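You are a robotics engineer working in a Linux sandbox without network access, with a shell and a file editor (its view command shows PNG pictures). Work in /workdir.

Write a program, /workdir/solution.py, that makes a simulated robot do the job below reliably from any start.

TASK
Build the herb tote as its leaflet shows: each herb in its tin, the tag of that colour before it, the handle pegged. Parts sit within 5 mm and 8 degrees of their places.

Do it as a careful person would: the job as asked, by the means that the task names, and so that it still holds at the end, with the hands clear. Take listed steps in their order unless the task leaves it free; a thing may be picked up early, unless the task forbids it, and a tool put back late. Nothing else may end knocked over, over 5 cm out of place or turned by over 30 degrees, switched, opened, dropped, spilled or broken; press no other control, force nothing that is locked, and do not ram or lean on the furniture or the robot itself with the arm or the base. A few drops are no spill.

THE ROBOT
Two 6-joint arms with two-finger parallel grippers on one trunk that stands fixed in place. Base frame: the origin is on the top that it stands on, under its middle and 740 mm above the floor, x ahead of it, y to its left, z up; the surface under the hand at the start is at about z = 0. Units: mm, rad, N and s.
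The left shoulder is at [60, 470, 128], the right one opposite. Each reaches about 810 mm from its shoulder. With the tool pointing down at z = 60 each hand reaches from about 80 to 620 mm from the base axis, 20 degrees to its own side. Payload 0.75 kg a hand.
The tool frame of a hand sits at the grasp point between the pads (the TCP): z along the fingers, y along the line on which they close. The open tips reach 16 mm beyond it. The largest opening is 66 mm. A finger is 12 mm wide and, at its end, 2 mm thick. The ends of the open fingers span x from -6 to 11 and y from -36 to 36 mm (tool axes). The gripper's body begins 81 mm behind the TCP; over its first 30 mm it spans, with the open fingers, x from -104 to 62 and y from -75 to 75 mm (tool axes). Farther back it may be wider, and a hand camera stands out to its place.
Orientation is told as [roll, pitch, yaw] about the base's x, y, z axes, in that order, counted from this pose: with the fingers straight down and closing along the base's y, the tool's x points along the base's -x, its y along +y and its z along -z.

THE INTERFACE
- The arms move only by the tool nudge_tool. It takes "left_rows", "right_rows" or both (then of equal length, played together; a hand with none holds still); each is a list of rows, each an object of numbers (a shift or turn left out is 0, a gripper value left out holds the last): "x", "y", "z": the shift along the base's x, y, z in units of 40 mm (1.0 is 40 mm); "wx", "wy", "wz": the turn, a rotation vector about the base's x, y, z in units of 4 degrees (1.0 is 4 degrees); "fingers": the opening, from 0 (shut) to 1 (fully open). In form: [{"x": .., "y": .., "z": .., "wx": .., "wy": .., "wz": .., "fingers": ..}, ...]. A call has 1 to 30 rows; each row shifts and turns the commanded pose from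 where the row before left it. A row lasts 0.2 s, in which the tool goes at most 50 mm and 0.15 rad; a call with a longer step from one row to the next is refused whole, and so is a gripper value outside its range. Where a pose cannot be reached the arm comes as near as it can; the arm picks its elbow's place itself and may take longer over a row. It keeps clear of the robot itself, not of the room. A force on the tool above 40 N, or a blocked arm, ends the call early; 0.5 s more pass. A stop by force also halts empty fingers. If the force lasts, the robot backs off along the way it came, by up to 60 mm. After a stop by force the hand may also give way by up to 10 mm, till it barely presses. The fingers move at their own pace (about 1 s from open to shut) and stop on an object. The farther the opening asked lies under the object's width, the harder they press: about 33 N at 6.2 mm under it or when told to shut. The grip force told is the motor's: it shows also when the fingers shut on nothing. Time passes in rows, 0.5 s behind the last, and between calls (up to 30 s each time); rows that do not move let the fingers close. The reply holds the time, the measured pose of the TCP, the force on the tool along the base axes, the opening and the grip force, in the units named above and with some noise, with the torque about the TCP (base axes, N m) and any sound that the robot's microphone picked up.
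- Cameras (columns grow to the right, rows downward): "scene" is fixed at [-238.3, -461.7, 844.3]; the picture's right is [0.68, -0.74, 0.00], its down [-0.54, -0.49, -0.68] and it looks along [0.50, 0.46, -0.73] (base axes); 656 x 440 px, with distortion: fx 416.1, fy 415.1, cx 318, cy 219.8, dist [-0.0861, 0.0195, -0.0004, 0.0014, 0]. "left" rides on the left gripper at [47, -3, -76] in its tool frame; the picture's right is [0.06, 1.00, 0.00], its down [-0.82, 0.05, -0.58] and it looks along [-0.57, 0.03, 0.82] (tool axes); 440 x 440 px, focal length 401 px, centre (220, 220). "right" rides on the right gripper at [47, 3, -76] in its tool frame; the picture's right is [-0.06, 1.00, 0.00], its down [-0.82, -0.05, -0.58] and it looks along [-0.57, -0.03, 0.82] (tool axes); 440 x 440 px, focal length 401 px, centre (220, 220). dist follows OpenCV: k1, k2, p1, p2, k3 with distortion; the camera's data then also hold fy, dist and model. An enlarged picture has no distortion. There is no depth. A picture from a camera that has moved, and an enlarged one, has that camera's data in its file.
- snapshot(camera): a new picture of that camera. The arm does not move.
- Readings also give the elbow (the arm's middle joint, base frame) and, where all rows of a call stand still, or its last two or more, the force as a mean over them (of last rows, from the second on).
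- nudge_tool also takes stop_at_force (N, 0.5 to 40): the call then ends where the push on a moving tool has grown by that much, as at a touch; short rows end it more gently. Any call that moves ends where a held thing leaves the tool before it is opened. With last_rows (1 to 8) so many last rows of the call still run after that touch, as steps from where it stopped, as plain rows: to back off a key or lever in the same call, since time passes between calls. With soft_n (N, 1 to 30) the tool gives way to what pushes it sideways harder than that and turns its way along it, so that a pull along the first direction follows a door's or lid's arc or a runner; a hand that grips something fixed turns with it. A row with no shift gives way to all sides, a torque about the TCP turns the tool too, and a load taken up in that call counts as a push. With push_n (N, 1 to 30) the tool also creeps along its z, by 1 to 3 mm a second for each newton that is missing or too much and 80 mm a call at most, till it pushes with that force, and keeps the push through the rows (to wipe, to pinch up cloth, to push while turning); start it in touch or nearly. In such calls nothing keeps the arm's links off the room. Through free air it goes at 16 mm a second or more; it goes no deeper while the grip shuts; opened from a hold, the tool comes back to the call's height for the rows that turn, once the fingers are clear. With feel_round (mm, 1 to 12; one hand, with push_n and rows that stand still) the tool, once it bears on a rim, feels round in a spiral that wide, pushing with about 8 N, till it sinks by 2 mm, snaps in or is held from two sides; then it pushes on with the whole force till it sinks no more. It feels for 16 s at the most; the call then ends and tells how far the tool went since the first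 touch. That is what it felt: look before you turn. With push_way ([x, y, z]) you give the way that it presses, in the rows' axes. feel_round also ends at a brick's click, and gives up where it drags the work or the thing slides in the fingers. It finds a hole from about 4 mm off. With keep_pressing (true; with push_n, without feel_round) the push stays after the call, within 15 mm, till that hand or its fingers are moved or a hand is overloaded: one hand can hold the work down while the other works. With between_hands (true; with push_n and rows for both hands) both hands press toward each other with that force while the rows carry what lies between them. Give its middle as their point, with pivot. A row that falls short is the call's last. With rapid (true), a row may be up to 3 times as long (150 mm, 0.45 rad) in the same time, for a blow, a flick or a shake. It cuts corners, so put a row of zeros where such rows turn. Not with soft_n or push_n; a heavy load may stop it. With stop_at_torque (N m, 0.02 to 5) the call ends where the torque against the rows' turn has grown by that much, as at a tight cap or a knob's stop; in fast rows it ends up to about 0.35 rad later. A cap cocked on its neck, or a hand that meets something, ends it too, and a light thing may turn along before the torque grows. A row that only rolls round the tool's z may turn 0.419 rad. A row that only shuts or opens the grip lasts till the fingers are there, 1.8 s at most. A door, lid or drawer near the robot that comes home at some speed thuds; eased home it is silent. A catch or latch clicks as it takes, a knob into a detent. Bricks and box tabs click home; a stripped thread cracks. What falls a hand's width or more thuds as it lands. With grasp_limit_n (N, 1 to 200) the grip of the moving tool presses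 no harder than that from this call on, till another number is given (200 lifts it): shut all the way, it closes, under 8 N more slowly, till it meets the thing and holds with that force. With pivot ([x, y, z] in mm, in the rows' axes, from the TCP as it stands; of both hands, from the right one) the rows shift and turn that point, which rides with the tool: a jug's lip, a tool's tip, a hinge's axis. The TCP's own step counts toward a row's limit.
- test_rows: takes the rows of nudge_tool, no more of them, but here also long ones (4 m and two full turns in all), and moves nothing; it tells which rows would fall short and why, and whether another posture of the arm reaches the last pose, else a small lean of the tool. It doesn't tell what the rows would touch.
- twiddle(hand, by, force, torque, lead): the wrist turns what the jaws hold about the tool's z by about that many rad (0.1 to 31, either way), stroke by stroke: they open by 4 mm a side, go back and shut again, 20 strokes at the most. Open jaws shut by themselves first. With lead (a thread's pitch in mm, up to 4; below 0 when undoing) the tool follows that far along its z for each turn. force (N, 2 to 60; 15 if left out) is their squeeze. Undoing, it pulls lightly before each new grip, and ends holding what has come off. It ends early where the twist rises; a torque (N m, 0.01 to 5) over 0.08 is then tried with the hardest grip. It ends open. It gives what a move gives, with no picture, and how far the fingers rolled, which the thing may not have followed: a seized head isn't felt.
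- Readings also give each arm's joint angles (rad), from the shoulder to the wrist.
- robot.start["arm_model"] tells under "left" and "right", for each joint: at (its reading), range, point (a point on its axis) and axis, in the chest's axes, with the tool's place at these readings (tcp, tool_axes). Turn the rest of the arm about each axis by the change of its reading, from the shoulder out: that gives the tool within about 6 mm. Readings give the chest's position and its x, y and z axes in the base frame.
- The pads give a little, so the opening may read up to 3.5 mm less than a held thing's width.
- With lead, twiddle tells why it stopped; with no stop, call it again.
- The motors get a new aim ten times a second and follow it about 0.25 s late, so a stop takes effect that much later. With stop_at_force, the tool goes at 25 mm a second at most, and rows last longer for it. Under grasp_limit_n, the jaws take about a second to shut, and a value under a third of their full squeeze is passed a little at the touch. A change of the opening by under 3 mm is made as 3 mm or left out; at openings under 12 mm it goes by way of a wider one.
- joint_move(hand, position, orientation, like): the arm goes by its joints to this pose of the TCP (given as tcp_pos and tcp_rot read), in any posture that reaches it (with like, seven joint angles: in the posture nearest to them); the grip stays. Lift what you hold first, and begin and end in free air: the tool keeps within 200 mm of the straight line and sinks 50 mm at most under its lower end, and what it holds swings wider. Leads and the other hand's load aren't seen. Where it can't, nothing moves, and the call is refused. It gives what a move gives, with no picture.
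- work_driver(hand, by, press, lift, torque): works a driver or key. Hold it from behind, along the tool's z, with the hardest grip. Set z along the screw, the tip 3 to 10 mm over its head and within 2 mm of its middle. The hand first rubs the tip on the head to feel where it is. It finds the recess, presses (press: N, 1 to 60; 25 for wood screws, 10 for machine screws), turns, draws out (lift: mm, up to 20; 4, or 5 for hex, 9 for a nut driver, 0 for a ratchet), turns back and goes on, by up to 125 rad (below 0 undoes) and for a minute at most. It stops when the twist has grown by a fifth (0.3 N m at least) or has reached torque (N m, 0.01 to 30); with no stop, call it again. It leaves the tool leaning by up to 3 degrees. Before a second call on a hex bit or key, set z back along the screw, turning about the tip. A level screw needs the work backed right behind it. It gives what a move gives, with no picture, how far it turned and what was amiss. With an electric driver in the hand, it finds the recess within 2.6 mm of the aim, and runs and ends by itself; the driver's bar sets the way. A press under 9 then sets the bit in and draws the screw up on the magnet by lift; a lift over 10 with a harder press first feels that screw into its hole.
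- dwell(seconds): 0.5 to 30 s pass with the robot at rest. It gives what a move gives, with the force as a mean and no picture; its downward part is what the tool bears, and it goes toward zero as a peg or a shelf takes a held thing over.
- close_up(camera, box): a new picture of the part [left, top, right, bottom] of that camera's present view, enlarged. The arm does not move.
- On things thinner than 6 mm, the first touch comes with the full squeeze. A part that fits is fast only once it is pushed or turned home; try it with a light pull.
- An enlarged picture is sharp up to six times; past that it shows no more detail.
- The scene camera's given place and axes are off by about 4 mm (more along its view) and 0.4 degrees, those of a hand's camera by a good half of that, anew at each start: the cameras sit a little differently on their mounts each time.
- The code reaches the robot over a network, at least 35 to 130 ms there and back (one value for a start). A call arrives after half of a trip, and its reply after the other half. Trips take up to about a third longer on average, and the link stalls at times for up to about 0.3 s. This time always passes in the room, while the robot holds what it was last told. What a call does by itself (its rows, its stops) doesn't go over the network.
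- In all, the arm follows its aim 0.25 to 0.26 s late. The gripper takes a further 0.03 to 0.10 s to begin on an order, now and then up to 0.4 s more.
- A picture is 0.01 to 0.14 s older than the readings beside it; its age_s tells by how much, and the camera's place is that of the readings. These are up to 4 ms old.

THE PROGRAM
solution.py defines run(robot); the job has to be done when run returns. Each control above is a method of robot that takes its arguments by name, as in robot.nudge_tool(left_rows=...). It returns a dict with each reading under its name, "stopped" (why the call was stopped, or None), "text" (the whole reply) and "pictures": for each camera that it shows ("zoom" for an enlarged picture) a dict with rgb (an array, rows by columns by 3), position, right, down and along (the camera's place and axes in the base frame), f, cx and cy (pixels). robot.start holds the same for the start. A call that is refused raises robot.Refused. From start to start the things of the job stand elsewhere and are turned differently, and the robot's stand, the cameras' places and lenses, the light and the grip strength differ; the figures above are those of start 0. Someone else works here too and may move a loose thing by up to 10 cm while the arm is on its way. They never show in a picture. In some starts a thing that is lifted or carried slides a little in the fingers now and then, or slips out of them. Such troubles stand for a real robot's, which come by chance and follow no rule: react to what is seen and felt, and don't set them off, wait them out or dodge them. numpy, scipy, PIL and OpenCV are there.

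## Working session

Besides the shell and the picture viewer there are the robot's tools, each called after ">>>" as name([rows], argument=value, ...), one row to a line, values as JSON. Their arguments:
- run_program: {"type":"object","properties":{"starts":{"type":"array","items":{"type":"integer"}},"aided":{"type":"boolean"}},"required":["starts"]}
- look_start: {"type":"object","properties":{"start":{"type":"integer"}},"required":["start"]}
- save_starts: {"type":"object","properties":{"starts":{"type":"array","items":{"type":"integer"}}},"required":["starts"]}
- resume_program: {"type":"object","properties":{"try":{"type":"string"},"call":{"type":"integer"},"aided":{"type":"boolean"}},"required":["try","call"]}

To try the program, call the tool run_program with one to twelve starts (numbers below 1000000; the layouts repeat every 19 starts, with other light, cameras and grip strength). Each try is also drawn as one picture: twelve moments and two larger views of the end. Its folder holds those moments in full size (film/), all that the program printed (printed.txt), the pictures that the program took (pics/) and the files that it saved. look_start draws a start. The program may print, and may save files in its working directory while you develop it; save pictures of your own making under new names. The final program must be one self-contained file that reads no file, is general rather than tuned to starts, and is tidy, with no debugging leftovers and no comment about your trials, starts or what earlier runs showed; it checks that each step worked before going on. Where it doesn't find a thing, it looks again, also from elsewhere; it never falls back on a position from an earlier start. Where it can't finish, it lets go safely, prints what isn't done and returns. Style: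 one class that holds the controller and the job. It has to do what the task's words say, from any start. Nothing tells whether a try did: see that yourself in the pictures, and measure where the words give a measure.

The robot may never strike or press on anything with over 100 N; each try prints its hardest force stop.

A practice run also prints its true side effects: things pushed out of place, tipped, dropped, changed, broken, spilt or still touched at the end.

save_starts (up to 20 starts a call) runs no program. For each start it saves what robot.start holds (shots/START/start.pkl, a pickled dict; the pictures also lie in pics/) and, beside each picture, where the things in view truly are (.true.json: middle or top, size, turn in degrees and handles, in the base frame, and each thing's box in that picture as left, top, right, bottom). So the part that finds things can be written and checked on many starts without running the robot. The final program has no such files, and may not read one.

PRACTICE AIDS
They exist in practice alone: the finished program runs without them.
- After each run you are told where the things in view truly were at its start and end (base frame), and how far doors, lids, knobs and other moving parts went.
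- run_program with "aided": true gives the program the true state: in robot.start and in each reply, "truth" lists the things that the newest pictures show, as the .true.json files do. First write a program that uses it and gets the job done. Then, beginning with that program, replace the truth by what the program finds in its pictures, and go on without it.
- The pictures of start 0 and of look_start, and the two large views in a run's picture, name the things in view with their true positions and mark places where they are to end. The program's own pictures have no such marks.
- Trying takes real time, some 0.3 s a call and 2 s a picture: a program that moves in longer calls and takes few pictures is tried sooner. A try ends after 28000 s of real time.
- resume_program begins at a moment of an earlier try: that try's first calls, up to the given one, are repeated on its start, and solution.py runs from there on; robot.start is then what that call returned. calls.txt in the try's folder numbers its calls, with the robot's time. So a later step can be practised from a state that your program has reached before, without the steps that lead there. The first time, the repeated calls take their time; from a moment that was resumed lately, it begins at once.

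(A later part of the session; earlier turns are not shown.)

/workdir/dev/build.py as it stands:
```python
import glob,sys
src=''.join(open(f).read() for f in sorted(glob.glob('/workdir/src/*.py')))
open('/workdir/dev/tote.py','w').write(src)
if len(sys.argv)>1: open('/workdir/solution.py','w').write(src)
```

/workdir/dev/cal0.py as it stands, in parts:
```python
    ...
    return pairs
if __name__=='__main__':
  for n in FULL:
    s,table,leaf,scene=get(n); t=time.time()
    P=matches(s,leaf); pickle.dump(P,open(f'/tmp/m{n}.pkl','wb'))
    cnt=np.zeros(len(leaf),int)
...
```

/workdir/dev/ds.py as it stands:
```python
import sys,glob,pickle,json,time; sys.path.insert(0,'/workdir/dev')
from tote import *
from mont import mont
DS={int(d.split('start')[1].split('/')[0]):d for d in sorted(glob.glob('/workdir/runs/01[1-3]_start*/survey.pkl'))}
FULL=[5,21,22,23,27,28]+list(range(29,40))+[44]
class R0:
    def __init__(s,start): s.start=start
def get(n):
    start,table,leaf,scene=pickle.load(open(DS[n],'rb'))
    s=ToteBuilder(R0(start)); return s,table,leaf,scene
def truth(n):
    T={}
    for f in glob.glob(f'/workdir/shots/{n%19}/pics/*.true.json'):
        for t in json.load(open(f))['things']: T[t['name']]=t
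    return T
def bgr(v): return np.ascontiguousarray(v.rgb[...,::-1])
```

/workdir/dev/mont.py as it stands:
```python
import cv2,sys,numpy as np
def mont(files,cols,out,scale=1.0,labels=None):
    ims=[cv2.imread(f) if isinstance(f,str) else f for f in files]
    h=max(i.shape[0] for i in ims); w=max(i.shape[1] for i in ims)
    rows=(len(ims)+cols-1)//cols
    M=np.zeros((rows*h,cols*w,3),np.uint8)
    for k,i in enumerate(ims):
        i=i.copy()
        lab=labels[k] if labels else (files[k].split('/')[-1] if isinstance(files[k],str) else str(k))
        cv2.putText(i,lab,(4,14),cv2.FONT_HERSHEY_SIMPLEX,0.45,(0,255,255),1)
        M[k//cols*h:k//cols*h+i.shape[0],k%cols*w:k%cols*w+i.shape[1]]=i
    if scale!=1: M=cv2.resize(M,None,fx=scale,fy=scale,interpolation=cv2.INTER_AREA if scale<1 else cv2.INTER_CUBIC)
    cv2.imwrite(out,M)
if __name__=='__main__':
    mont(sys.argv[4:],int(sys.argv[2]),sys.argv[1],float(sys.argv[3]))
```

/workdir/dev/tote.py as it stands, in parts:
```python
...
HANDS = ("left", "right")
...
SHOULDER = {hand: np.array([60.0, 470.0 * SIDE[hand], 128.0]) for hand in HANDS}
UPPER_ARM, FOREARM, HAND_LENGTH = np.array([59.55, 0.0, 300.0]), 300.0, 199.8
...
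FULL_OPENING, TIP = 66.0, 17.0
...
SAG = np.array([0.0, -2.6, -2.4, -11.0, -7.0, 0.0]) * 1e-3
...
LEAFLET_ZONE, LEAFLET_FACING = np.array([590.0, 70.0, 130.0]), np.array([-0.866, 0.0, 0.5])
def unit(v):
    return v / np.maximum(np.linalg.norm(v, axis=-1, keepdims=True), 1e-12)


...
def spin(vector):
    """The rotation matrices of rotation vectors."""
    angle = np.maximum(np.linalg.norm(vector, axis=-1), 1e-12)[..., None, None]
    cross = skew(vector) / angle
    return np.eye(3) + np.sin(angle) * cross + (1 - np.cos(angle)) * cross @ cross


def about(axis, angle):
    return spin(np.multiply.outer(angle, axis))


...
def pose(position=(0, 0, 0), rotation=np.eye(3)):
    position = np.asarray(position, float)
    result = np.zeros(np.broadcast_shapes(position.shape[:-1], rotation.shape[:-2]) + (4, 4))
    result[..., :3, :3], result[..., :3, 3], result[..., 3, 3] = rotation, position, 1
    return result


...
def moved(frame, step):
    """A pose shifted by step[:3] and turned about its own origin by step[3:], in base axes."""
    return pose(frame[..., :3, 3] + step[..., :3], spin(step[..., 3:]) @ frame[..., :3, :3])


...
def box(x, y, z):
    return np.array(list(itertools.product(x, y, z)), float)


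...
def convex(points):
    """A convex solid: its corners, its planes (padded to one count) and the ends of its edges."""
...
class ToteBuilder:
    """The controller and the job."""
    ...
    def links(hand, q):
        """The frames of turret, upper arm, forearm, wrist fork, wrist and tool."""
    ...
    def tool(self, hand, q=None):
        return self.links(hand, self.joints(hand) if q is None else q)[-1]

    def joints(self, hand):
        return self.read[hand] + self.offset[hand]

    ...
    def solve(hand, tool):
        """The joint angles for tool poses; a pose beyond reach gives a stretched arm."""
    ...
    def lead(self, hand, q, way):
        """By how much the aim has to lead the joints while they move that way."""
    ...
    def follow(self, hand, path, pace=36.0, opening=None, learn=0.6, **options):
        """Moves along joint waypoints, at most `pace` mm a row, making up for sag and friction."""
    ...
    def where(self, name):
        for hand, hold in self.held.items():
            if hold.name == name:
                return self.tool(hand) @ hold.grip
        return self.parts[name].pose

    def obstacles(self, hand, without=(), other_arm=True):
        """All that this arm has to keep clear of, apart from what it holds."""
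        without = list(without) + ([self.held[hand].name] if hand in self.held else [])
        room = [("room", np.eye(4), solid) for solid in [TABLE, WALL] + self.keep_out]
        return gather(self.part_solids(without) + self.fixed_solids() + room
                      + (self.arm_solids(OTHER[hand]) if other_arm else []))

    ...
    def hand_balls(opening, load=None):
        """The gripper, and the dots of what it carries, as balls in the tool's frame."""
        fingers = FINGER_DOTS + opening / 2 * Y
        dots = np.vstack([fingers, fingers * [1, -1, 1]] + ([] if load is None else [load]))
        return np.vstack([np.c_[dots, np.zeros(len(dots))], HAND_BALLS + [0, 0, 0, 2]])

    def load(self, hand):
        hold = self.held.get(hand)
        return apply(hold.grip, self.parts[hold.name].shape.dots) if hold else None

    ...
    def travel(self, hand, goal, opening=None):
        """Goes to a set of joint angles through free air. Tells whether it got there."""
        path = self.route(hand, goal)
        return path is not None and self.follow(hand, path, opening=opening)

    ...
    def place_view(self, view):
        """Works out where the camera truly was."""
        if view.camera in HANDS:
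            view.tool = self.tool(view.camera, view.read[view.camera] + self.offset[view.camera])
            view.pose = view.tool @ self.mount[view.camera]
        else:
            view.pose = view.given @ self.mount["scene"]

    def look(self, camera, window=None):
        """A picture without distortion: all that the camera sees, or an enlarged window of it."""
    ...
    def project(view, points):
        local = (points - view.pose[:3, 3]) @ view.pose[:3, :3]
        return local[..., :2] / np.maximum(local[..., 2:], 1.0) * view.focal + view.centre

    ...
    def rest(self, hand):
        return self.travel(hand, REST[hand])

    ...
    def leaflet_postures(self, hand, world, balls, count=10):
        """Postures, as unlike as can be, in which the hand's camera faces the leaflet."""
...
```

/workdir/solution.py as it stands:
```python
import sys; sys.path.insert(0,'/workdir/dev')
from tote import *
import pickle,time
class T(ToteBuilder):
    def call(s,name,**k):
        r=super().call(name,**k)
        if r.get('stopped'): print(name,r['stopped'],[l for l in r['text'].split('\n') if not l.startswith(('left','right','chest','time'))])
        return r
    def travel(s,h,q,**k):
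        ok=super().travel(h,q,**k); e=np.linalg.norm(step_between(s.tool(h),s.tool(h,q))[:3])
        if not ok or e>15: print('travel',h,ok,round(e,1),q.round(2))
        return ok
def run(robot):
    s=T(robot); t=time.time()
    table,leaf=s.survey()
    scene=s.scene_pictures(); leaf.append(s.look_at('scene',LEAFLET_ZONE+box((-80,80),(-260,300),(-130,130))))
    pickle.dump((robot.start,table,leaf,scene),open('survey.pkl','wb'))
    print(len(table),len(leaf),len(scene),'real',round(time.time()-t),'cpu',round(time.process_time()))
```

```bash
cd /workdir/dev; cat > cal1.py <<'EOF'
from ds import *
from scipy.optimize import least_squares
np.set_printoptions(precision=2,suppress=True,linewidth=200)
def load_of(s,hand,q):
    sag=s.lead(hand,q,np.zeros(6)); return np.where(SAG!=0,sag/np.where(SAG==0,1,SAG),0)
def fit(n,flex=False,nuis=None,focal=False,shoulder=False):
    s,table,leaf,scene=get(n); P=pickle.load(open(f'/tmp/m{n}.pkl','rb'))
    A=np.concatenate([np.full(len(p[2][:25]),p[0]) for p in P]);B=np.concatenate([np.full(len(p[2][:25]),p[1]) for p in P])
    C=np.array([v.centre for v in leaf]);F=np.array([v.focal for v in leaf])
    pa=(np.vstack([p[2][:25] for p in P])-C[A])/F[A,None]; pb=(np.vstack([p[3][:25] for p in P])-C[B])/F[B,None]
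    cam=np.array([['left','right','scene'].index(v.camera) for v in leaf])
    loads=[load_of(s,v.camera,v.read[v.camera]) if v.camera in HANDS else 0 for v in leaf]
    m=[4,4,4,.004,.004,.004]
    sig=np.r_[[.03]*12,m,m,[6,6,6,.008,.008,.008],[200,.5,.5],[.01 if flex else 1e-9]*12,[.01 if focal else 1e-9]*3,[3 if shoulder else 1e-9]*6]
    N=len(sig)
    if nuis: sig=np.r_[sig,np.tile([nuis[0]]*3+[nuis[1]]*3,len(leaf))]
    def poses(x):
        out=[]
        for k,v in enumerate(leaf):
            c=cam[k]
            if c<2:
                T=pose(x[48+3*c:51+3*c])@s.tool(v.camera,v.read[v.camera]+x[6*c:6*c+6]+x[33+6*c:39+6*c]*loads[k])@moved(s.given_mount[v.camera],x[12+6*c:18+6*c])
            else: T=moved(v.given,x[24:30])
            out.append(T)
        out=np.array(out)
        if nuis: out=moved(out,x[N:].reshape(-1,6))
        return out
    def res(u):
        x=u*sig; T=poses(x)
        nrm=spin(np.r_[0,x[31],x[32]])@LEAFLET_FACING; d=nrm@LEAFLET_ZONE+x[30]
        f=1+x[45:48][cam]
        ray=np.einsum('nij,nj->ni',T[A,:3,:3],np.c_[pa/f[A,None],np.ones(len(pa))]); o=T[A,:3,3]
        Xw=o+ray*((d-o@nrm)/(ray@nrm))[:,None]
        L=np.einsum('nji,nj->ni',T[B,:3,:3],Xw-T[B,:3,3])
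        return np.r_[((L[:,:2]/L[:,2:]*f[B,None]-pb)*F[B,None]).ravel()/0.6,u]
    u=np.zeros(len(sig)); free=np.flatnonzero(sig>1e-8)
    for it in range(7):
        r=res(u); J=np.stack([(res(u+1e-4*np.eye(len(u))[k])-r)/1e-4 for k in free],1)
        w=np.ones(len(r)); 
        if it>2: w[:-len(u)]=1/(1+(r[:-len(u)]/2)**2)
        u[free]-=np.linalg.solve(J.T@(J*w[:,None]),J.T@(w*r))
    r=res(u)[:-len(u)]*.6
    return u*sig,np.sqrt(np.mean(r**2)),N
if __name__=='__main__':
  for n in [5,21,22,23,28]:
    for kw in [{},dict(flex=True),dict(focal=True),dict(shoulder=True),dict(flex=True,focal=True,shoulder=True),dict(nuis=(.5,.002))]:
        x,e,N=fit(n,**kw)
        print(n,list(kw),'rms %.3f'%e,np.degrees(x[:12]))
        if 'flex' in kw: print('    flex',x[33:45]*1e3)
        if 'focal' in kw: print('    focal',x[45:48]*100)
        if 'shoulder' in kw: print('    sh',x[48:54])
        if 'nuis' in kw: print('    nuis',x[N:].reshape(-1,6).std(0)*[1,1,1,1e3,1e3,1e3])
EOF
OMP_NUM_THREADS=1 python3 cal1.py
```

```text
5 [] rms 0.766 [-0.88  0.47 -0.54  3.15 -0.75  0.37  0.04 -0.14  0.23  0.61 -2.78  2.9 ]
5 ['flex'] rms 0.748 [-0.88  0.46 -0.8   3.15 -0.75  0.39  0.01 -0.13  0.28  0.62 -2.78  2.82]
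    flex [ 0.    0.02  0.91 -1.35 -0.44  0.    0.   -0.12 -0.31 -0.12  0.34  0.  ]
5 ['focal'] rms 0.764 [-0.88  0.47 -0.54  3.14 -0.75  0.37  0.04 -0.13  0.23  0.61 -2.78  2.91]
    focal [0.49 0.26 0.91]
5 ['shoulder'] rms 0.761 [-1.08  0.4  -0.53  3.16 -0.75  0.4  -0.28 -0.03  0.21  0.62 -2.78  2.91]
    sh [-0.03 -1.18 -1.1  -4.44 -0.04  0.61]
5 ['flex', 'focal', 'shoulder'] rms 0.703 [-1.06  0.26 -0.76  3.16 -0.76  0.33 -0.29  0.29  0.17  0.64 -2.76  2.86]
    flex [ 0.    0.11  0.84 -2.95 -1.23  0.    0.   -0.3  -0.01  3.56  1.29  0.  ]
    focal [ 0.64 -0.16  0.83]
    sh [ 0.15 -0.82 -4.33 -4.14  0.11  2.7 ]
5 ['nuis'] rms 0.342 [-0.96  0.43 -0.53  3.2  -0.76  0.74 -0.01 -0.11  0.18  0.6  -2.79  3.28]
    nuis [0.23 0.31 0.29 1.   1.05 1.2 ]
21 [] rms 0.475 [ 0.23 -0.02 -0.52  0.3  -0.33  1.03 -0.82 -0.25 -0.45  2.5  -0.82  2.56]
21 ['flex'] rms 0.433 [ 0.3  -0.08 -0.43  0.31 -0.34  1.03 -0.8  -0.28 -0.9   2.49 -0.82  2.44]
    flex [ 0.    0.07 -0.34 -2.52 -1.64  0.    0.   -0.08  1.5   0.37  0.08  0.  ]
21 ['focal'] rms 0.470 [ 0.23 -0.04 -0.51  0.31 -0.33  1.03 -0.82 -0.26 -0.45  2.5  -0.82  2.54]
    focal [-0.57  0.14 -0.05]
21 ['shoulder'] rms 0.457 [-0.06  0.   -0.52  0.3  -0.33  1.04 -0.77 -0.35 -0.44  2.49 -0.82  2.67]
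    sh [ 1.05  1.84  0.53 -0.41 -1.5  -0.87]
21 ['flex', 'focal', 'shoulder'] rms 0.420 [-0.06 -0.09 -0.44  0.31 -0.34  0.98 -0.75 -0.28 -0.9   2.49 -0.82  2.59]
    flex [ 0.    0.13 -0.2  -1.84 -1.37  0.    0.   -0.05  1.53  0.22  0.    0.  ]
    focal [-0.09  0.31 -0.04]
    sh [ 1.32  2.23  0.41 -0.71 -1.72  0.1 ]
21 ['nuis'] rms 0.330 [-0.05 -0.14 -0.51  0.34 -0.33  1.   -0.89 -0.57 -0.23  2.56 -0.75  2.43]
    nuis [0.12 0.33 0.28 1.03 1.17 1.09]
22 [] rms 0.674 [ 1.03 -0.09 -0.25 -1.04  0.52 -0.25  1.67  0.09 -0.16 -3.   -2.79 -4.37]
22 ['flex'] rms 0.563 [ 1.1  -0.04 -0.03 -1.04  0.54 -0.18  1.7   0.01 -0.49 -3.05 -2.79 -4.42]
    flex [ 0.   -0.25 -1.22 -1.63 -0.44  0.    0.   -0.1   1.5   0.87 -2.03  0.  ]
22 ['focal'] rms 0.665 [ 1.03 -0.09 -0.25 -1.04  0.52 -0.26  1.67  0.08 -0.15 -2.99 -2.78 -4.37]
    focal [0.03 0.79 0.44]
22 ['shoulder'] rms 0.650 [ 0.8  -0.09 -0.25 -1.04  0.52 -0.15  1.17 -0.13 -0.1  -3.03 -2.8  -4.51]
    sh [ 2.25 -1.33  1.17 -4.16  1.37 -1.04]
22 ['flex', 'focal', 'shoulder'] rms 0.528 [ 0.98 -0.03 -0.07 -1.03  0.54  0.02  1.06 -0.21 -0.45 -3.06 -2.78 -4.63]
    flex [ 0.   -0.27 -1.   -0.96 -0.24  0.    0.   -0.13  1.21 -2.66 -3.34  0.  ]
    focal [-0.    0.79  0.34]
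    sh [ 2.29 -2.76  2.84 -4.34  2.36 -1.89]
22 ['nuis'] rms 0.326 [ 1.01 -0.03 -0.22 -1.04  0.52 -0.03  1.67  0.18 -0.17 -3.02 -2.74 -3.96]
    nuis [0.21 0.2  0.27 1.33 0.92 0.74]
23 [] rms 0.746 [-1.09  0.43 -0.32  1.23 -0.3   1.24  0.55  0.25  0.07 -3.29  1.65  3.4 ]
23 ['flex'] rms 0.611 [-1.01  0.29 -0.7   1.24 -0.31  1.07  0.54  0.38 -0.51 -3.35  1.65  3.01]
    flex [ 0.    0.31  1.48 -3.74 -1.1   0.    0.   -0.48  1.91  1.31 -1.54  0.  ]
23 ['focal'] rms 0.744 [-1.09  0.44 -0.33  1.23 -0.3   1.25  0.54  0.27  0.06 -3.29  1.65  3.42]
    focal [ 0.56 -0.32  0.34]
23 ['shoulder'] rms 0.718 [-0.51  0.51 -0.34  1.22 -0.3   1.31  0.84 -0.05  0.12 -3.34  1.64  3.25]
    sh [-4.28 -1.58  1.14  2.56  1.46 -2.79]
23 ['flex', 'focal', 'shoulder'] rms 0.595 [-0.48  0.21 -0.66  1.25 -0.32  1.15  0.7   0.48 -0.55 -3.34  1.65  2.95]
    flex [ 0.    0.31  1.33 -4.57 -1.39  0.    0.   -0.56  2.    2.14 -1.16  0.  ]
    focal [ 0.6  -0.25  0.14]
    sh [-3.   -2.61 -1.    2.25  1.03  0.87]
23 ['nuis'] rms 0.341 [-1.01  0.59 -0.43  1.25 -0.33  0.83  0.44  0.25  0.03 -3.31  1.59  2.9 ]
    nuis [0.29 0.53 0.49 1.57 1.92 1.32]
28 [] rms 0.505 [ 0.09  0.44 -0.32  0.87 -0.23  0.37 -1.26  0.07 -0.23  4.08 -0.68  0.76]
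28 ['flex'] rms 0.438 [ 0.06  0.37 -0.32  0.89 -0.23  0.37 -1.31  0.01 -0.33  4.11 -0.67  0.61]
    flex [ 0.   -0.13 -0.14 -1.44 -1.09  0.    0.    0.1   0.27 -3.38 -0.39  0.  ]
28 ['focal'] rms 0.495 [ 0.07  0.46 -0.32  0.87 -0.23  0.37 -1.27  0.09 -0.22  4.1  -0.68  0.76]
    focal [ 0.26 -1.16  0.22]
28 ['shoulder'] rms 0.440 [-0.24  0.32 -0.3   0.89 -0.24  0.11 -1.26  0.38 -0.27  4.11 -0.68  0.71]
    sh [ 0.07  0.86 -1.68 -1.95 -2.49  2.51]
28 ['flex', 'focal', 'shoulder'] rms 0.420 [-0.14  0.29 -0.32  0.89 -0.24  0.2  -1.31  0.34 -0.4   4.11 -0.66  0.61]
    flex [ 0.   -0.07 -0.07 -2.09 -1.6   0.    0.   -0.05  0.38 -1.03  0.08  0.  ]
    focal [ 0.17 -0.05  0.62]
    sh [ 0.39  0.74 -2.26 -1.06 -1.38  1.98]
28 ['nuis'] rms 0.360 [-0.26  0.3  -0.23  0.9  -0.21  0.24 -1.32  0.06 -0.12  4.14 -0.61  0.76]
    nuis [0.16 0.23 0.15 0.78 0.66 0.93]
```

```bash
cd /workdir/dev; cat > cal2.py <<'EOF'
from ds import *
np.set_printoptions(precision=2,suppress=True,linewidth=220)
from cal1 import load_of
def trueload(s,hand,q):
    frames=s.links(hand,q); elbow,wrist,tool=frames[2][:3,3],frames[3][:3,3],frames[5]
    masses=((0.8,0.3*SHOULDER[hand]+0.7*elbow,1),(0.32,0.67*elbow+0.33*wrist,2),(0.41,0.2*elbow+0.8*wrist,3),(0.9,wrist+85*tool[:3,2]-12*tool[:3,0],5))
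    load=np.zeros(6)
    for j,(fr,k) in enumerate(zip(frames,(2,1,1,2,1,2))):
        mo=sum(m*(at-fr[:3,3]) for m,at,last in masses if last>=j)
        load[j]=9.81e-3*(mo[0]*fr[1,k]-mo[1]*fr[0,k])
    return load
def fit(n,feats,geo=False):
    s,table,leaf,scene=get(n); P=pickle.load(open(f'/tmp/m{n}.pkl','rb')); K=20
    A=np.concatenate([np.full(len(p[2][:K]),p[0]) for p in P]);B=np.concatenate([np.full(len(p[2][:K]),p[1]) for p in P])
    C=np.array([v.centre for v in leaf]);F=np.array([v.focal for v in leaf])
    pa=(np.vstack([p[2][:K] for p in P])-C[A])/F[A,None]; pb=(np.vstack([p[3][:K] for p in P])-C[B])/F[B,None]
    cam=np.array([['left','right','scene'].index(v.camera) for v in leaf])
    Phi=[]
    for k,v in enumerate(leaf):
        if v.camera not in HANDS: Phi.append(None); continue
        q=v.read[v.camera]; L=trueload(s,v.camera,q); prev=(leaf[k-1] if k%10 else [t for t in table if t.camera==v.camera][-1]).read[v.camera]
        d=dict(flex=L,sign=np.tanh(L/0.02),way=np.sign(q-prev),sin=np.sin(q),cos=np.cos(q),gain=q,sin2=np.sin(2*q),cos2=np.cos(2*q))
        Phi.append(np.array([d[f] for f in feats]).reshape(-1,6))
    m=[4,4,4,.004,.004,.004]; nf=6*len(feats)
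    sig=np.r_[[.03]*12,m,m,[6,6,6,.008,.008,.008],[200,.5,.5],[.005]*(2*nf),([2,2,2,.003,.003,.003]*12 if geo else [])]
    def poses(x):
        out=[]
        for k,v in enumerate(leaf):
            c=cam[k]
            if c<2:
                q=v.read[v.camera]+x[6*c:6*c+6]+(x[33+nf*c:33+nf*c+nf].reshape(-1,6)*Phi[k]).sum(0)
                if geo:
                    g=x[33+2*nf:].reshape(2,6,6)[c]; T=np.eye(4)
                    for j,(sh,ax) in enumerate(zip((SHOULDER[v.camera],0*Z,UPPER_ARM,FOREARM*Z,0*Z,HAND_LENGTH*Z),(Z,Y,Y,Z,Y,Z))):
                        T=T@pose(sh+g[j,:3],spin(g[j,3:])@about(ax,q[j]))
                else: T=s.tool(v.camera,q)
                T=T@moved(s.given_mount[v.camera],x[12+6*c:18+6*c])
            else: T=moved(v.given,x[24:30])
            out.append(T)
        return np.array(out)
    def res(u):
        x=u*sig; T=poses(x)
        nrm=spin(np.r_[0,x[31],x[32]])@LEAFLET_FACING; d=nrm@LEAFLET_ZONE+x[30]
        ray=np.einsum('nij,nj->ni',T[A,:3,:3],np.c_[pa,np.ones(len(pa))]); o=T[A,:3,3]
        Xw=o+ray*((d-o@nrm)/(ray@nrm))[:,None]
        L=np.einsum('nji,nj->ni',T[B,:3,:3],Xw-T[B,:3,3])
        return np.r_[((L[:,:2]/L[:,2:]-pb)*F[B,None]).ravel()/0.6,u]
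    u=np.zeros(len(sig))
    for it in range(4):
        r=res(u); J=np.stack([(res(u+1e-4*e)-r)/1e-4 for e in np.eye(len(u))],1)
        u-=np.linalg.solve(J.T@J,J.T@r)
    r=res(u)[:-len(u)]*.6
    return u*sig,np.sqrt(np.mean(r**2))
if __name__=='__main__':
  for n in [5,22,23]:
    for f in [[],['flex'],['sign'],['way'],['gain'],['sin','cos'],['flex','sign'],['flex','way'],['flex','sign','way']]:
        x,e=fit(n,f); print(n,f,'%.3f'%e, x[33:]*1e3 if len(f)==1 or f==['flex','sign'] else '')
EOF
OMP_NUM_THREADS=1 python3 cal2.py
```

```text
5 [] 0.750 
5 ['flex'] 0.727 [ 0.   -0.13  0.65 -1.36 -0.09 -6.06  0.   -0.27  0.21 -0.21 -0.5  -7.02]
5 ['sign'] 0.672 [ 0.    1.06 -0.24 -0.47 -0.02  0.55  0.   -0.06  0.08 -0.88 -1.66  0.55]
5 ['way'] 0.514 [-0.29  0.69  0.73  0.13 -0.22  0.6  -0.76  1.15  0.27 -0.07 -0.26  1.91]
5 ['gain'] 0.680 [ 2.34  3.5   3.35  1.59  1.09 -0.24 -5.34 -5.27 -1.64  0.88 -0.8  -0.45]
5 ['sin', 'cos'] 0.435 
5 ['flex', 'sign'] 0.507 [  0.    -0.38  -0.38  -2.51   0.5  -47.65   0.     0.79  -0.25  -0.02  -0.12   3.18   0.    -0.67   0.53  -5.02   3.79 -48.87   0.     0.12  -0.19   0.07  -3.97   5.09]
5 ['flex', 'way'] 0.462 
5 ['flex', 'sign', 'way'] 0.428 
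22 [] 0.640 
22 ['flex'] 0.557 [ 0.   -0.3  -1.39 -1.95 -0.51 -2.38  0.   -0.09  1.68  1.53 -2.08 -0.79]
22 ['sign'] 0.605 [ 0.   -0.04 -0.1   0.05 -0.03  0.05  0.    0.06 -0.04 -0.64 -0.82  0.34]
22 ['way'] 0.516 [-0.2  -0.79 -0.52 -0.27 -0.12 -0.15 -0.73  0.9   0.96  0.08 -0.59  1.  ]
22 ['gain'] 0.461 [-0.39 -1.23 -0.21 -0.35 -0.28 -0.22  2.39  5.87  6.95  0.15  1.56  0.42]
22 ['sin', 'cos'] 0.383 
22 ['flex', 'sign'] 0.491 [  0.    -0.37  -1.54  -2.68   0.32 -20.66   0.     0.01   0.01   0.67  -0.24   1.01   0.    -0.26   1.32   5.81  -2.86  30.03   0.     0.02  -0.17  -1.62   0.18  -3.5 ]
22 ['flex', 'way'] 0.483 
22 ['flex', 'sign', 'way'] 0.432 
23 [] 0.745 
23 ['flex'] 0.609 [ 0.    0.28  1.45 -3.49 -0.97  0.74  0.   -0.53  2.07  1.97 -1.48 -7.54]
23 ['sign'] 0.581 [ 0.    2.59 -0.14 -1.05 -0.02  0.47  0.    0.08  0.03  0.12 -0.81  1.4 ]
23 ['way'] 0.513 [ 0.15  1.12  1.11 -0.05 -0.73  0.52 -0.48 -0.22  0.01 -0.62 -0.42  1.42]
23 ['gain'] 0.569 [-1.76  0.6   0.53  1.49 -0.43 -0.09 -6.02 -5.02 -0.14 -0.28 -2.6  -0.43]
23 ['sin', 'cos'] 0.418 
23 ['flex', 'sign'] 0.472 [  0.    -0.08  -0.28  -0.22   0.51 -28.16   0.     2.5   -0.12  -0.99  -0.04   2.26   0.    -0.75   1.89   1.8    0.17 -60.56   0.     0.3   -0.31  -0.46  -1.31   4.85]
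23 ['flex', 'way'] 0.445 
23 ['flex', 'sign', 'way'] 0.424 
```

```bash
cd /workdir/dev; cat > cal3.py <<'EOF'
from cal2 import *
import sys
for f,geo in [([],0),(['sin','cos'],0),(['sin2','cos2'],0),(['flex','way'],0),(['gain','flex'],0),([],1),(['sin','cos','flex'],0),(['sin','cos','sin2','cos2'],0)][int(sys.argv[1])::2]:
    print(f,geo,np.array([fit(n,f,geo)[1]*100 for n in [5,21,22,23,28,29,30,31]]).round(0))
EOF
export OMP_NUM_THREADS=1; (python3 cal3.py 0 > /tmp/o0 & python3 cal3.py 1 > /tmp/o1; wait); cat /tmp/o0 /tmp/o1
```

```text
[] 0 [ 75.  48.  64.  75.  50.  71. 118.  54.]
['sin2', 'cos2'] 0 [43. 38. 40. 43. 41. 52. 45. 43.]
['gain', 'flex'] 0 [66. 40. 43. 55. 41. 50. 49. 41.]
['sin', 'cos', 'flex'] 0 [42. 37. 34. 39. 37. 40. 44. 35.]
['sin', 'cos'] 0 [44. 39. 38. 42. 39. 44. 54. 37.]
['flex', 'way'] 0 [46. 39. 48. 45. 40. 46. 51. 39.]
[] 1 [39. 35. 37. 38. 37. 36. 52. 33.]
['sin', 'cos', 'sin2', 'cos2'] 0 [37. 35. 35. 37. 37. 38. 36. 35.]
```

```bash
cd /workdir/dev; sed -i "s/sin2=np.sin(2\*q),cos2=np.cos(2\*q))/sin2=np.sin(2*q),cos2=np.cos(2*q),sin3=np.sin(3*q),cos3=np.cos(3*q),sin4=np.sin(4*q),cos4=np.cos(4*q))/" cal2.py; cat > cal3.py <<'EOF'
from cal2 import *
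import sys
for f,geo in [(['sin3','cos3'],0),(['sin4','cos4'],0),(['sin2','cos2','flex'],0),(['sin2','cos2','way'],0),(['sin2','cos2','sign'],0),(['sin','cos','way'],0),(['sin','cos','sign'],0),(['sin','cos','sin2','cos2','flex','way','sign'],0)][int(sys.argv[1])::2]:
    print(f,geo,np.array([fit(n,f,geo)[1]*1000 for n in [5,21,22,23,28,29,30,31]]).round(0))
if sys.argv[1]=='0':
  for n in (30,5):
    x,e=fit(n,['sin','cos','sin2','cos2']); print(n); print((x[33:]*1e3).reshape(2,4,6))
EOF
export OMP_NUM_THREADS=1; (python3 cal3.py 0 > /tmp/o0 & python3 cal3.py 1 > /tmp/o1; wait); cat /tmp/o0 /tmp/o1
```

```text
['sin3', 'cos3'] 0 [437. 399. 428. 462. 399. 547. 511. 414.]
['sin2', 'cos2', 'flex'] 0 [389. 364. 345. 386. 371. 403. 391. 351.]
['sin2', 'cos2', 'sign'] 0 [405. 366. 381. 407. 375. 407. 421. 401.]
['sin', 'cos', 'sign'] 0 [426. 369. 376. 404. 374. 407. 464. 362.]
30
[[[ -0.47 -13.04   5.96   1.92  -0.6    5.09]
  [ 25.85  -1.05   4.05   1.99   7.48  -3.72]
  [ 13.65   5.51  -0.42  -2.81  -5.54  -7.37]
  [-13.23   2.95   3.57   3.92  -1.41  -0.52]]

 [[ -0.45  -3.8    2.53   1.64  -3.81  -0.57]
  [ -6.02  -4.7    2.65   1.16  -0.83   0.35]
  [  1.62   2.04  -1.96   0.18   0.71  -0.06]
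  [  1.27   0.74   1.22  -0.03  -1.49  -2.21]]]
5
[[[ 11.01   1.24  -7.53  -1.76  10.91  -1.64]
  [-17.54   3.87   0.47  -0.38  -7.09   1.76]
  [-11.04   0.9   -1.9   -0.1    3.01   4.38]
  [  2.73   0.36  -3.79  -1.74   3.79  -0.65]]

 [[  4.28  -4.78   8.69   0.3    7.97   0.21]
  [ -8.26   2.93   4.96   0.84  -7.46   1.12]
  [  5.24   5.27  -5.7    0.35   4.51   0.03]
  [  4.84  -1.4    2.37  -0.96   5.69   3.42]]]
['sin4', 'cos4'] 0 [458. 389. 417. 512. 397. 543. 462. 407.]
['sin2', 'cos2', 'way'] 0 [377. 354. 357. 378. 372. 413. 386. 380.]
['sin', 'cos', 'way'] 0 [396. 363. 361. 372. 370. 392. 411. 356.]
['sin', 'cos', 'sin2', 'cos2', 'flex', 'way', 'sign'] 0 [345. 334. 325. 345. 360. 343. 326. 335.]
```

```bash
cd /workdir; cat >> src/35_survey.py <<'EOF'

    def leaflet_matches(self, views):
        """Spots of the leaflet's print that show in two pictures: both pictures' numbers, both pixels."""
        sift, matcher, rows = cv2.SIFT_create(900), cv2.BFMatcher(), []
        found = [sift.detectAndCompute(cv2.cvtColor(view.rgb, cv2.COLOR_RGB2GRAY), None) for view in views]
        for a, b in itertools.combinations([k for k, (spots, _) in enumerate(found) if len(spots) > 30], 2):
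            pixels = np.array([found[a][0][best.queryIdx].pt + found[b][0][best.trainIdx].pt
                               for best, second in matcher.knnMatch(found[a][1], found[b][1], k=2)
                               if best.distance < 0.75 * second.distance])
            if len(pixels) >= 25:
                agree = np.flatnonzero(cv2.findHomography(pixels[:, :2], pixels[:, 2:], cv2.RANSAC, 1.2)[1])
                if len(agree) >= 20:
                    rows += [np.r_[a, b, pair - 0.25] for pair in pixels[self.random.permutation(agree)[:25]]]
        return np.array(rows).reshape(-1, 6)

    def calibrate(self, views):
        """Finds the joints' offsets, the cameras' mounts and the leaflet, from pictures of its flat print."""
        matches = self.leaflet_matches(views)
        if len(matches) < 500:
            return False
        first, second = matches[:, :2].T.astype(int)
        focal, centre = np.array([[view.focal] for view in views]), np.array([view.centre for view in views])
        sights = np.c_[(matches[:, 2:4] - centre[first]) / focal[first], np.ones(len(first))]
        on_hand = np.repeat([4.0, 0.004], 3)
        spread = np.r_[np.full(12, 0.03), on_hand, on_hand, 1.7 * on_hand, 200, 0.5, 0.5, np.full(3 * len(views), 0.002)]

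        def misses(scaled):
            values = scaled * spread
            self.offset = dict(zip(HANDS, values[:12].reshape(2, 6)))
            for camera, step in zip(HANDS + ("scene",), values[12:30].reshape(3, 6)):
                self.mount[camera] = moved(self.given_mount[camera], step)
            for view in views:
                self.place_view(view)
            frames = np.array([view.pose for view in views])
            eyes, axes = frames[:, :3, 3], spin(values[33:].reshape(-1, 3)) @ frames[:, :3, :3]
            facing = spin(np.r_[0, values[31:33]]) @ LEAFLET_FACING
            rays = np.einsum("nij,nj->ni", axes[first], sights)
            depth = ((LEAFLET_ZONE - eyes[first]) @ facing + values[30]) / (rays @ facing)
            spots = eyes[first] + rays * depth[:, None]
            local = np.einsum("nji,nj->ni", axes[second], spots - eyes[second])
            pixels = local[:, :2] / local[:, 2:] * focal[second] + centre[second]
            return np.r_[(pixels - matches[:, 4:]).ravel() / 0.8, scaled], spots, facing

        scaled = np.zeros(len(spread))
        for turn in range(6):
            miss = misses(scaled)[0]
            slope = np.array([misses(scaled + 1e-4 * along)[0] - miss for along in np.eye(len(scaled))]) / 1e-4
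            weight = np.where(np.arange(len(miss)) < 2 * len(matches), 1 / (1 + (turn > 2) * miss ** 2 / 4), 1)
            scaled = scaled - np.linalg.solve((slope * weight) @ slope.T, slope @ (weight * miss))
        miss, spots, facing = misses(scaled)
        across = unit(np.cross(Z, facing))
        up = np.cross(facing, across)
        foot = spots.mean(0) - up * spots[:, 2].mean() / up[2]
        foot += across * np.percentile((spots - foot) @ across, (0.3, 99.7)).mean()
        sheet = foot + box((-222, 222), (0, 303), (2,)) @ np.array([across, up, facing])
        self.leaflet = convex(np.vstack([sheet, sheet[1::2] * [1, 1, 0] - 60 * facing * [1, 1, 0]]))
        return np.median(np.abs(miss)) < 1
EOF
python3 dev/build.py; cd dev; cat > cal4.py <<'EOF'
from ds import *
np.set_printoptions(precision=2,suppress=True,linewidth=220)
out=[]
for n in (FULL+[26])[int(sys.argv[1])::2]:
    s,table,leaf,scene=get(n); t=time.time(); ok=s.calibrate(leaf)
    for v in table+scene: s.place_view(v)
    pickle.dump((s.offset,s.mount,s.leaflet),open(f'/workdir/dev/cache/cal{n}.pkl','wb'))
    c=s.leaflet.corners
    print(n,ok,round(time.time()-t,1),np.degrees(np.r_[s.offset['left'],s.offset['right']]),c[:4].round(0).ravel())
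    U,V=np.meshgrid(np.linspace(0,1,666),np.linspace(1,0,455)); Xw=c[0]+U[...,None]*(c[2]-c[0])+V[...,None]*(c[1]-c[0])
    st=[]
    for v in leaf[:-1]:
        uv=s.project(v,Xw).astype(np.float32); st.append(cv2.remap(bgr(v).astype(np.float32),uv[...,0],uv[...,1],cv2.INTER_CUBIC,borderValue=(np.nan,)*3))
    import warnings; warnings.simplefilter('ignore')
    cv2.imwrite(f'/tmp/leaf{n}.png',np.nan_to_num(np.nanmedian(st,0)).clip(0,255).astype(np.uint8))
EOF
mkdir -p cache; export OMP_NUM_THREADS=1; (python3 cal4.py 0 > /tmp/o0 & python3 cal4.py 1 > /tmp/o1; wait); cat /tmp/o0 /tmp/o1; python3 - <<'EOF'
import cv2,glob,sys
sys.path.insert(0,'/workdir/dev')
from mont import mont
fs=sorted(glob.glob('/tmp/leaf*.png'))
mont([cv2.imread(f)[30:320] for f in fs],3,'/workdir/view/a.png',0.8,[f[9:-4] for f in fs])
EOF
```

```text
5 True 6.0 [-0.96  0.4  -0.46  3.19 -0.74  0.71  0.03 -0.1   0.18  0.6  -2.81  3.29] [ 542.  335.    1.  694.  328.  263.  523. -109.    1.  675. -115.  263.]
22 True 4.8 [ 1.   -0.05 -0.19 -1.04  0.52 -0.03  1.65  0.09 -0.09 -2.94 -2.76 -3.98] [ 525.  234.    1.  676.  240.  264.  543. -210.    1.  693. -204.  264.]
27 True 4.7 [ 0.16 -0.28 -0.16 -1.63  0.75  2.79 -2.44 -0.31  0.09  4.53  3.07 -2.53] [ 508.  219.    1.  658.  220.  264.  510. -225.    1.  661. -224.  264.]
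29 True 5.7 [ 1.29  0.45 -0.18 -3.28  0.71  3.42 -0.31 -0.45  0.44  1.22 -0.45  3.96] [ 537.  237.    1.  688.  237.  263.  537. -207.    1.  688. -207.  263.]
31 True 5.8 [ 0.01 -0.53  0.41  0.12 -0.27  0.26  0.24  0.41 -0.29 -1.03  0.78 -1.73] [ 514.  231.    1.  665.  234.  264.  522. -212.    1.  673. -210.  264.]
33 True 5.8 [-0.37 -0.03 -0.45  1.62  0.48 -0.31 -1.36 -0.21 -0.4   4.08  0.09  0.11] [ 536.  322.    1.  687.  322.  264.  536. -122.    1.  687. -122.  264.]
35 True 5.9 [ 1.69 -0.14 -0.22 -4.17  1.07  3.4   0.93  0.19  0.   -2.7   0.24 -0.61] [509. 374.   1. 660. 375. 264. 513. -70.   1. 664. -69. 264.]
37 True 4.7 [ 0.3   0.65  0.14  1.67  3.18 -1.02  1.68  0.29  0.   -2.   -1.57 -1.1 ] [ 524.  247.    1.  677.  242.  262.  511. -197.    1.  664. -202.  262.]
39 True 6.1 [-0.47 -0.11 -0.01 -0.61 -1.06  1.25  0.2  -0.27 -0.16 -2.38  1.98 -4.14] [ 488.  271.    1.  639.  269.  264.  484. -173.    1.  634. -175.  264.]
26 True 1.3 [-1.42  0.17 -0.39  5.38 -0.44  3.66  0.    0.    0.    0.    0.    0.  ] [ 526.  229.    1.  678.  230.  263.  529. -215.    1.  681. -214.  263.]
21 True 5.9 [ 0.02 -0.09 -0.58  0.33 -0.33  1.01 -0.91 -0.48 -0.31  2.45 -0.73  2.44] [ 539.  230.    1.  688.  230.  265.  539. -214.    1.  688. -214.  265.]
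23 True 5.6 [-1.11  0.5  -0.32  1.2  -0.3   0.76  0.56  0.18  0.13 -3.34  1.56  2.98] [ 526.  309.    1.  679.  312.  263.  534. -135.    1.  686. -132.  263.]
28 True 5.1 [-0.2   0.29 -0.22  0.89 -0.2   0.27 -1.32  0.08 -0.16  4.11 -0.61  0.74] [540. 409.   1. 692. 409. 263. 540. -35.   1. 692. -35. 263.]
30 True 5.7 [ 1.39  0.24 -0.51 -2.19  2.62 -0.37  0.44  0.11  0.15 -0.18 -0.65  0.51] [ 505.  203.    1.  657.  209.  263.  522. -240.    1.  673. -235.  263.]
32 True 5.3 [-0.09  0.03 -0.5  -1.48 -0.1  -0.61 -0.55  0.03  0.15 -0.78  0.98  3.4 ] [ 538.  235.    1.  688.  226.  264.  511. -208.    1.  661. -217.  264.]
34 True 5.8 [-0.73 -0.1  -0.3   0.63 -1.02  1.97  1.04 -0.06 -0.14 -4.29  0.7   2.51] [ 490.  272.    1.  640.  271.  264.  487. -172.    1.  637. -173.  264.]
36 True 4.6 [-1.33  0.23 -0.32  1.65 -3.11  1.02 -1.19  0.12 -0.13  1.3   0.38  0.02] [ 518.  171.    1.  670.  175.  263.  529. -273.    1.  681. -269.  263.]
38 True 5.5 [ 0.1  -0.04 -0.33  0.04  1.96  4.58 -1.14 -0.18 -0.21  3.29  1.46 -2.49] [ 482.  280.    1.  633.  280.  264.  482. -164.    1.  633. -164.  264.]
44 True 5.3 [ 0.25 -0.28  0.57  0.71  1.15  2.26  0.52 -0.07 -0.12  0.01 -0.44 -2.65] [ 532.  243.    1.  684.  245.  264.  537. -201.    1.  688. -199.  264.]
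```

View /workdir/view/a.png

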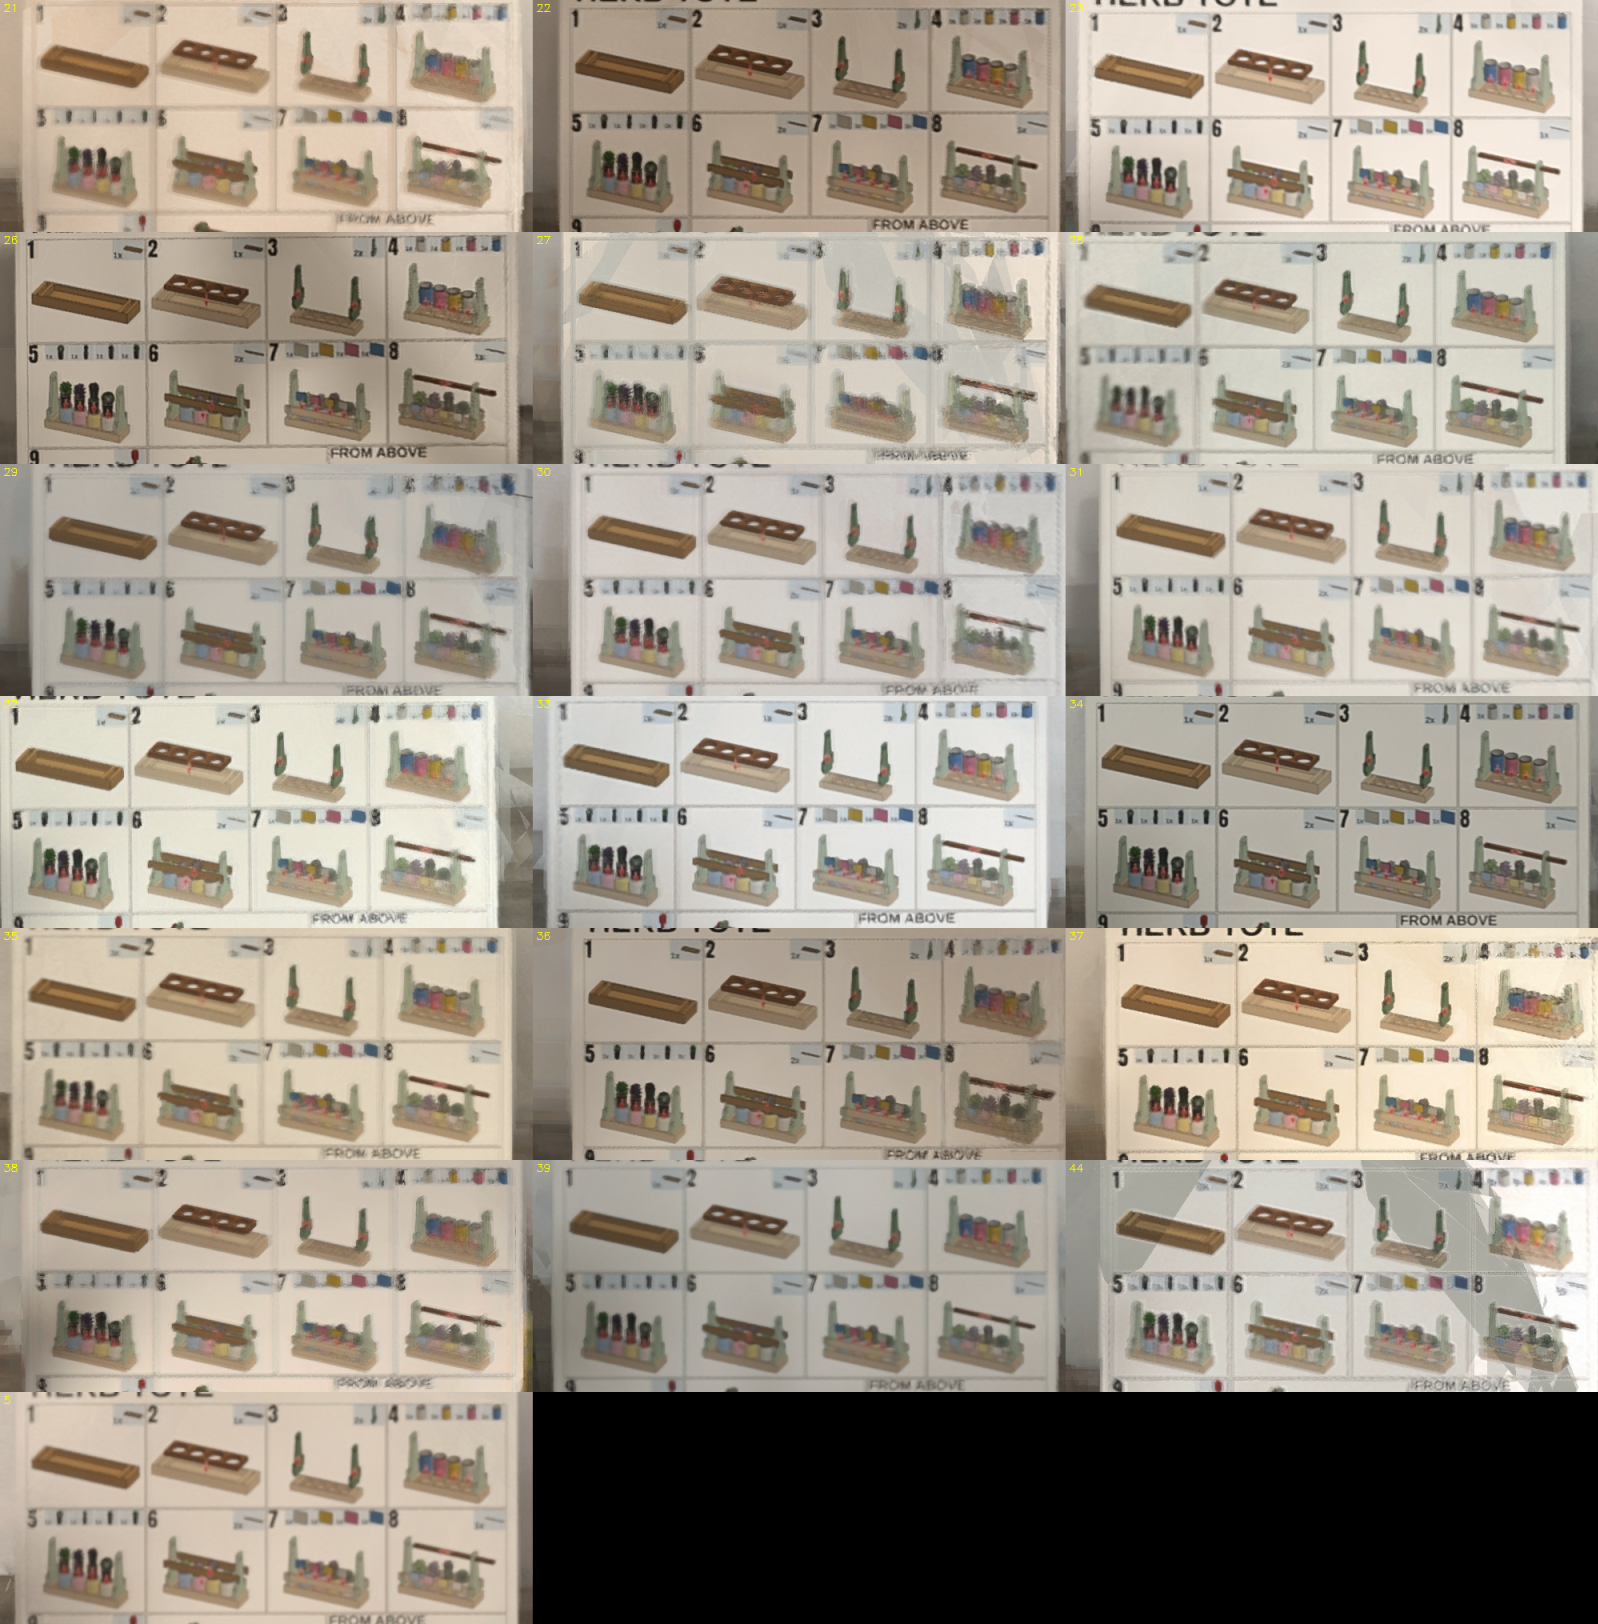

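```bash
cd /workdir/dev; cat > cal3.py <<'EOF'
from cal2 import *
import sys
for f,geo in [([],0),(['sin','cos'],0),(['sin2','cos2'],0),(['way'],0),(['flex'],0),(['sign'],0),(['gain'],0),(['flex','way'],0),(['sin2','cos2','way'],0),(['sin2','cos2','flex'],0),(['sin2','cos2','sign'],0),([],1)][int(sys.argv[1])::2]:
    print(f,geo,np.array([fit(n,f,geo)[1]*1000 for n in [27,37,30,36,44,38,39]]).round(0))
if sys.argv[1]=='0':
  for n in (27,37):
    x,e=fit(n,['sin2','cos2','flex','way','sign']); print(n,e); print((x[33:]*1e3).reshape(2,5,6))
EOF
export OMP_NUM_THREADS=1; (python3 cal3.py 0 > /tmp/o0 & python3 cal3.py 1 > /tmp/o1; wait); cat /tmp/o0 /tmp/o1
```

```text
[] 0 [ 1165.  1558.  1182. 21861. 22483.   739.   823.]
['sin2', 'cos2'] 0 [  632.   588.   455. 20264. 21111.   437.   496.]
['flex'] 0 [  994.  1114.   676. 21116. 21948.   601.   670.]
['gain'] 0 [ 1003.  1302.   880. 21003. 21439.   631.   695.]
['sin2', 'cos2', 'way'] 0 [  446.   471.   386. 19829. 20796.   406.   386.]
['sin2', 'cos2', 'sign'] 0 [  566.   513.   421. 20074. 20962.   429.   447.]
27 0.36769111265868076
[[[ -1.65   0.61   1.     1.1    0.63   3.1 ]
  [ -0.46   0.25  -3.82   0.1   -2.41  -0.3 ]
  [  0.    -0.41  -3.77  -5.2   -3.22  -5.11]
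  [  0.47  -0.44   0.89   1.19   0.26   0.09]
  [  0.    -0.1    0.35   3.32   2.15  -0.78]]

 [[  8.37 -24.58  -0.9    3.19   3.45   2.96]
  [ -2.39  -3.54  -0.53  -0.19  -3.15   8.  ]
  [  0.     6.52 -13.85 -14.15  -3.75  -0.87]
  [  1.04  -0.7   -2.63   3.21  -2.33   0.74]
  [  0.    -1.02   1.57   2.55  -2.94  -3.16]]]
37 0.41540519021377503
[[[-0.45 -5.63 -9.82 -4.83  1.48  2.78]
  [ 3.73  7.51  8.16  1.01 -1.04 -5.09]
  [ 0.    2.57 -6.16  4.2  15.51  2.88]
  [ 0.87 -0.42 -1.31 -1.25  2.23  0.8 ]
  [ 0.   -1.87  0.88 -0.9  -3.94 -3.  ]]

 [[ 1.2  -7.01  1.28 -1.65  1.89  1.36]
  [ 3.97  0.82  3.97 -1.53  2.74  1.09]
  [ 0.    1.88  0.14  7.84 -2.62 -5.07]
  [-0.29 -1.22 -1.67 -0.71  0.89  0.76]
  [ 0.    0.02  0.09 -1.    1.74 -0.02]]]
['sin', 'cos'] 0 [  515.   696.   539. 20466. 21000.   461.   567.]
['way'] 0 [  845.   973.   823. 21149. 21752.   513.   583.]
['sign'] 0 [ 1025.  1146.   917. 21007. 21928.   625.   809.]
['flex', 'way'] 0 [  602.   656.   512. 20593. 21531.   446.   486.]
['sin2', 'cos2', 'flex'] 0 [  449.   483.   391. 19954. 20557.   413.   432.]
[] 1 [  465.   635.   525. 19740. 20365.   437.   543.]
```

```bash
cd /workdir; cat > solution.py <<'EOF'
import sys; sys.path.insert(0,'/workdir/dev')
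from tote import *
import pickle,time
def run(robot):
    s=ToteBuilder(robot)
    for hand in HANDS:
        raised = s.joints(hand) + np.outer(np.arange(0.1, 0.7, 0.05), [0, -1, 0.1, 0, 0.4, 0])
        high = s.tool(hand, raised)[:, 2, 3] > 335
        s.follow(hand, [raised[high.argmax() if high.any() else -1]], opening=FULL_OPENING)
    s.keep_out = [convex(box((370, 900), (-1200, 1200), (0, 300))),convex(box((-100, 900), (-1200, 1200), (0, 190)))]
    for hand in HANDS: s.rest(hand)
    V=[]
    for hand in HANDS:
        world, balls = s.obstacles(hand), s.hand_balls(FULL_OPENING)
        for q in s.leaflet_postures(hand, world, balls,count=45):
            if s.travel(hand,q):
                for d in (None,1,-1):
                    if d==1: sg=s.random.choice([-1,1],6)*0.025
                    if d: s.follow(hand,[q+(sg if d==1 else 0*sg)])
                    if d!=1:
                        v=s.look(hand,(45,45,395,395)); v.way=s.way[hand].copy(); V.append(v)
        s.rest(hand)
    pickle.dump((robot.start,V),open('kin.pkl','wb')); print(len(V))
EOF
```

```text
(no output)
```

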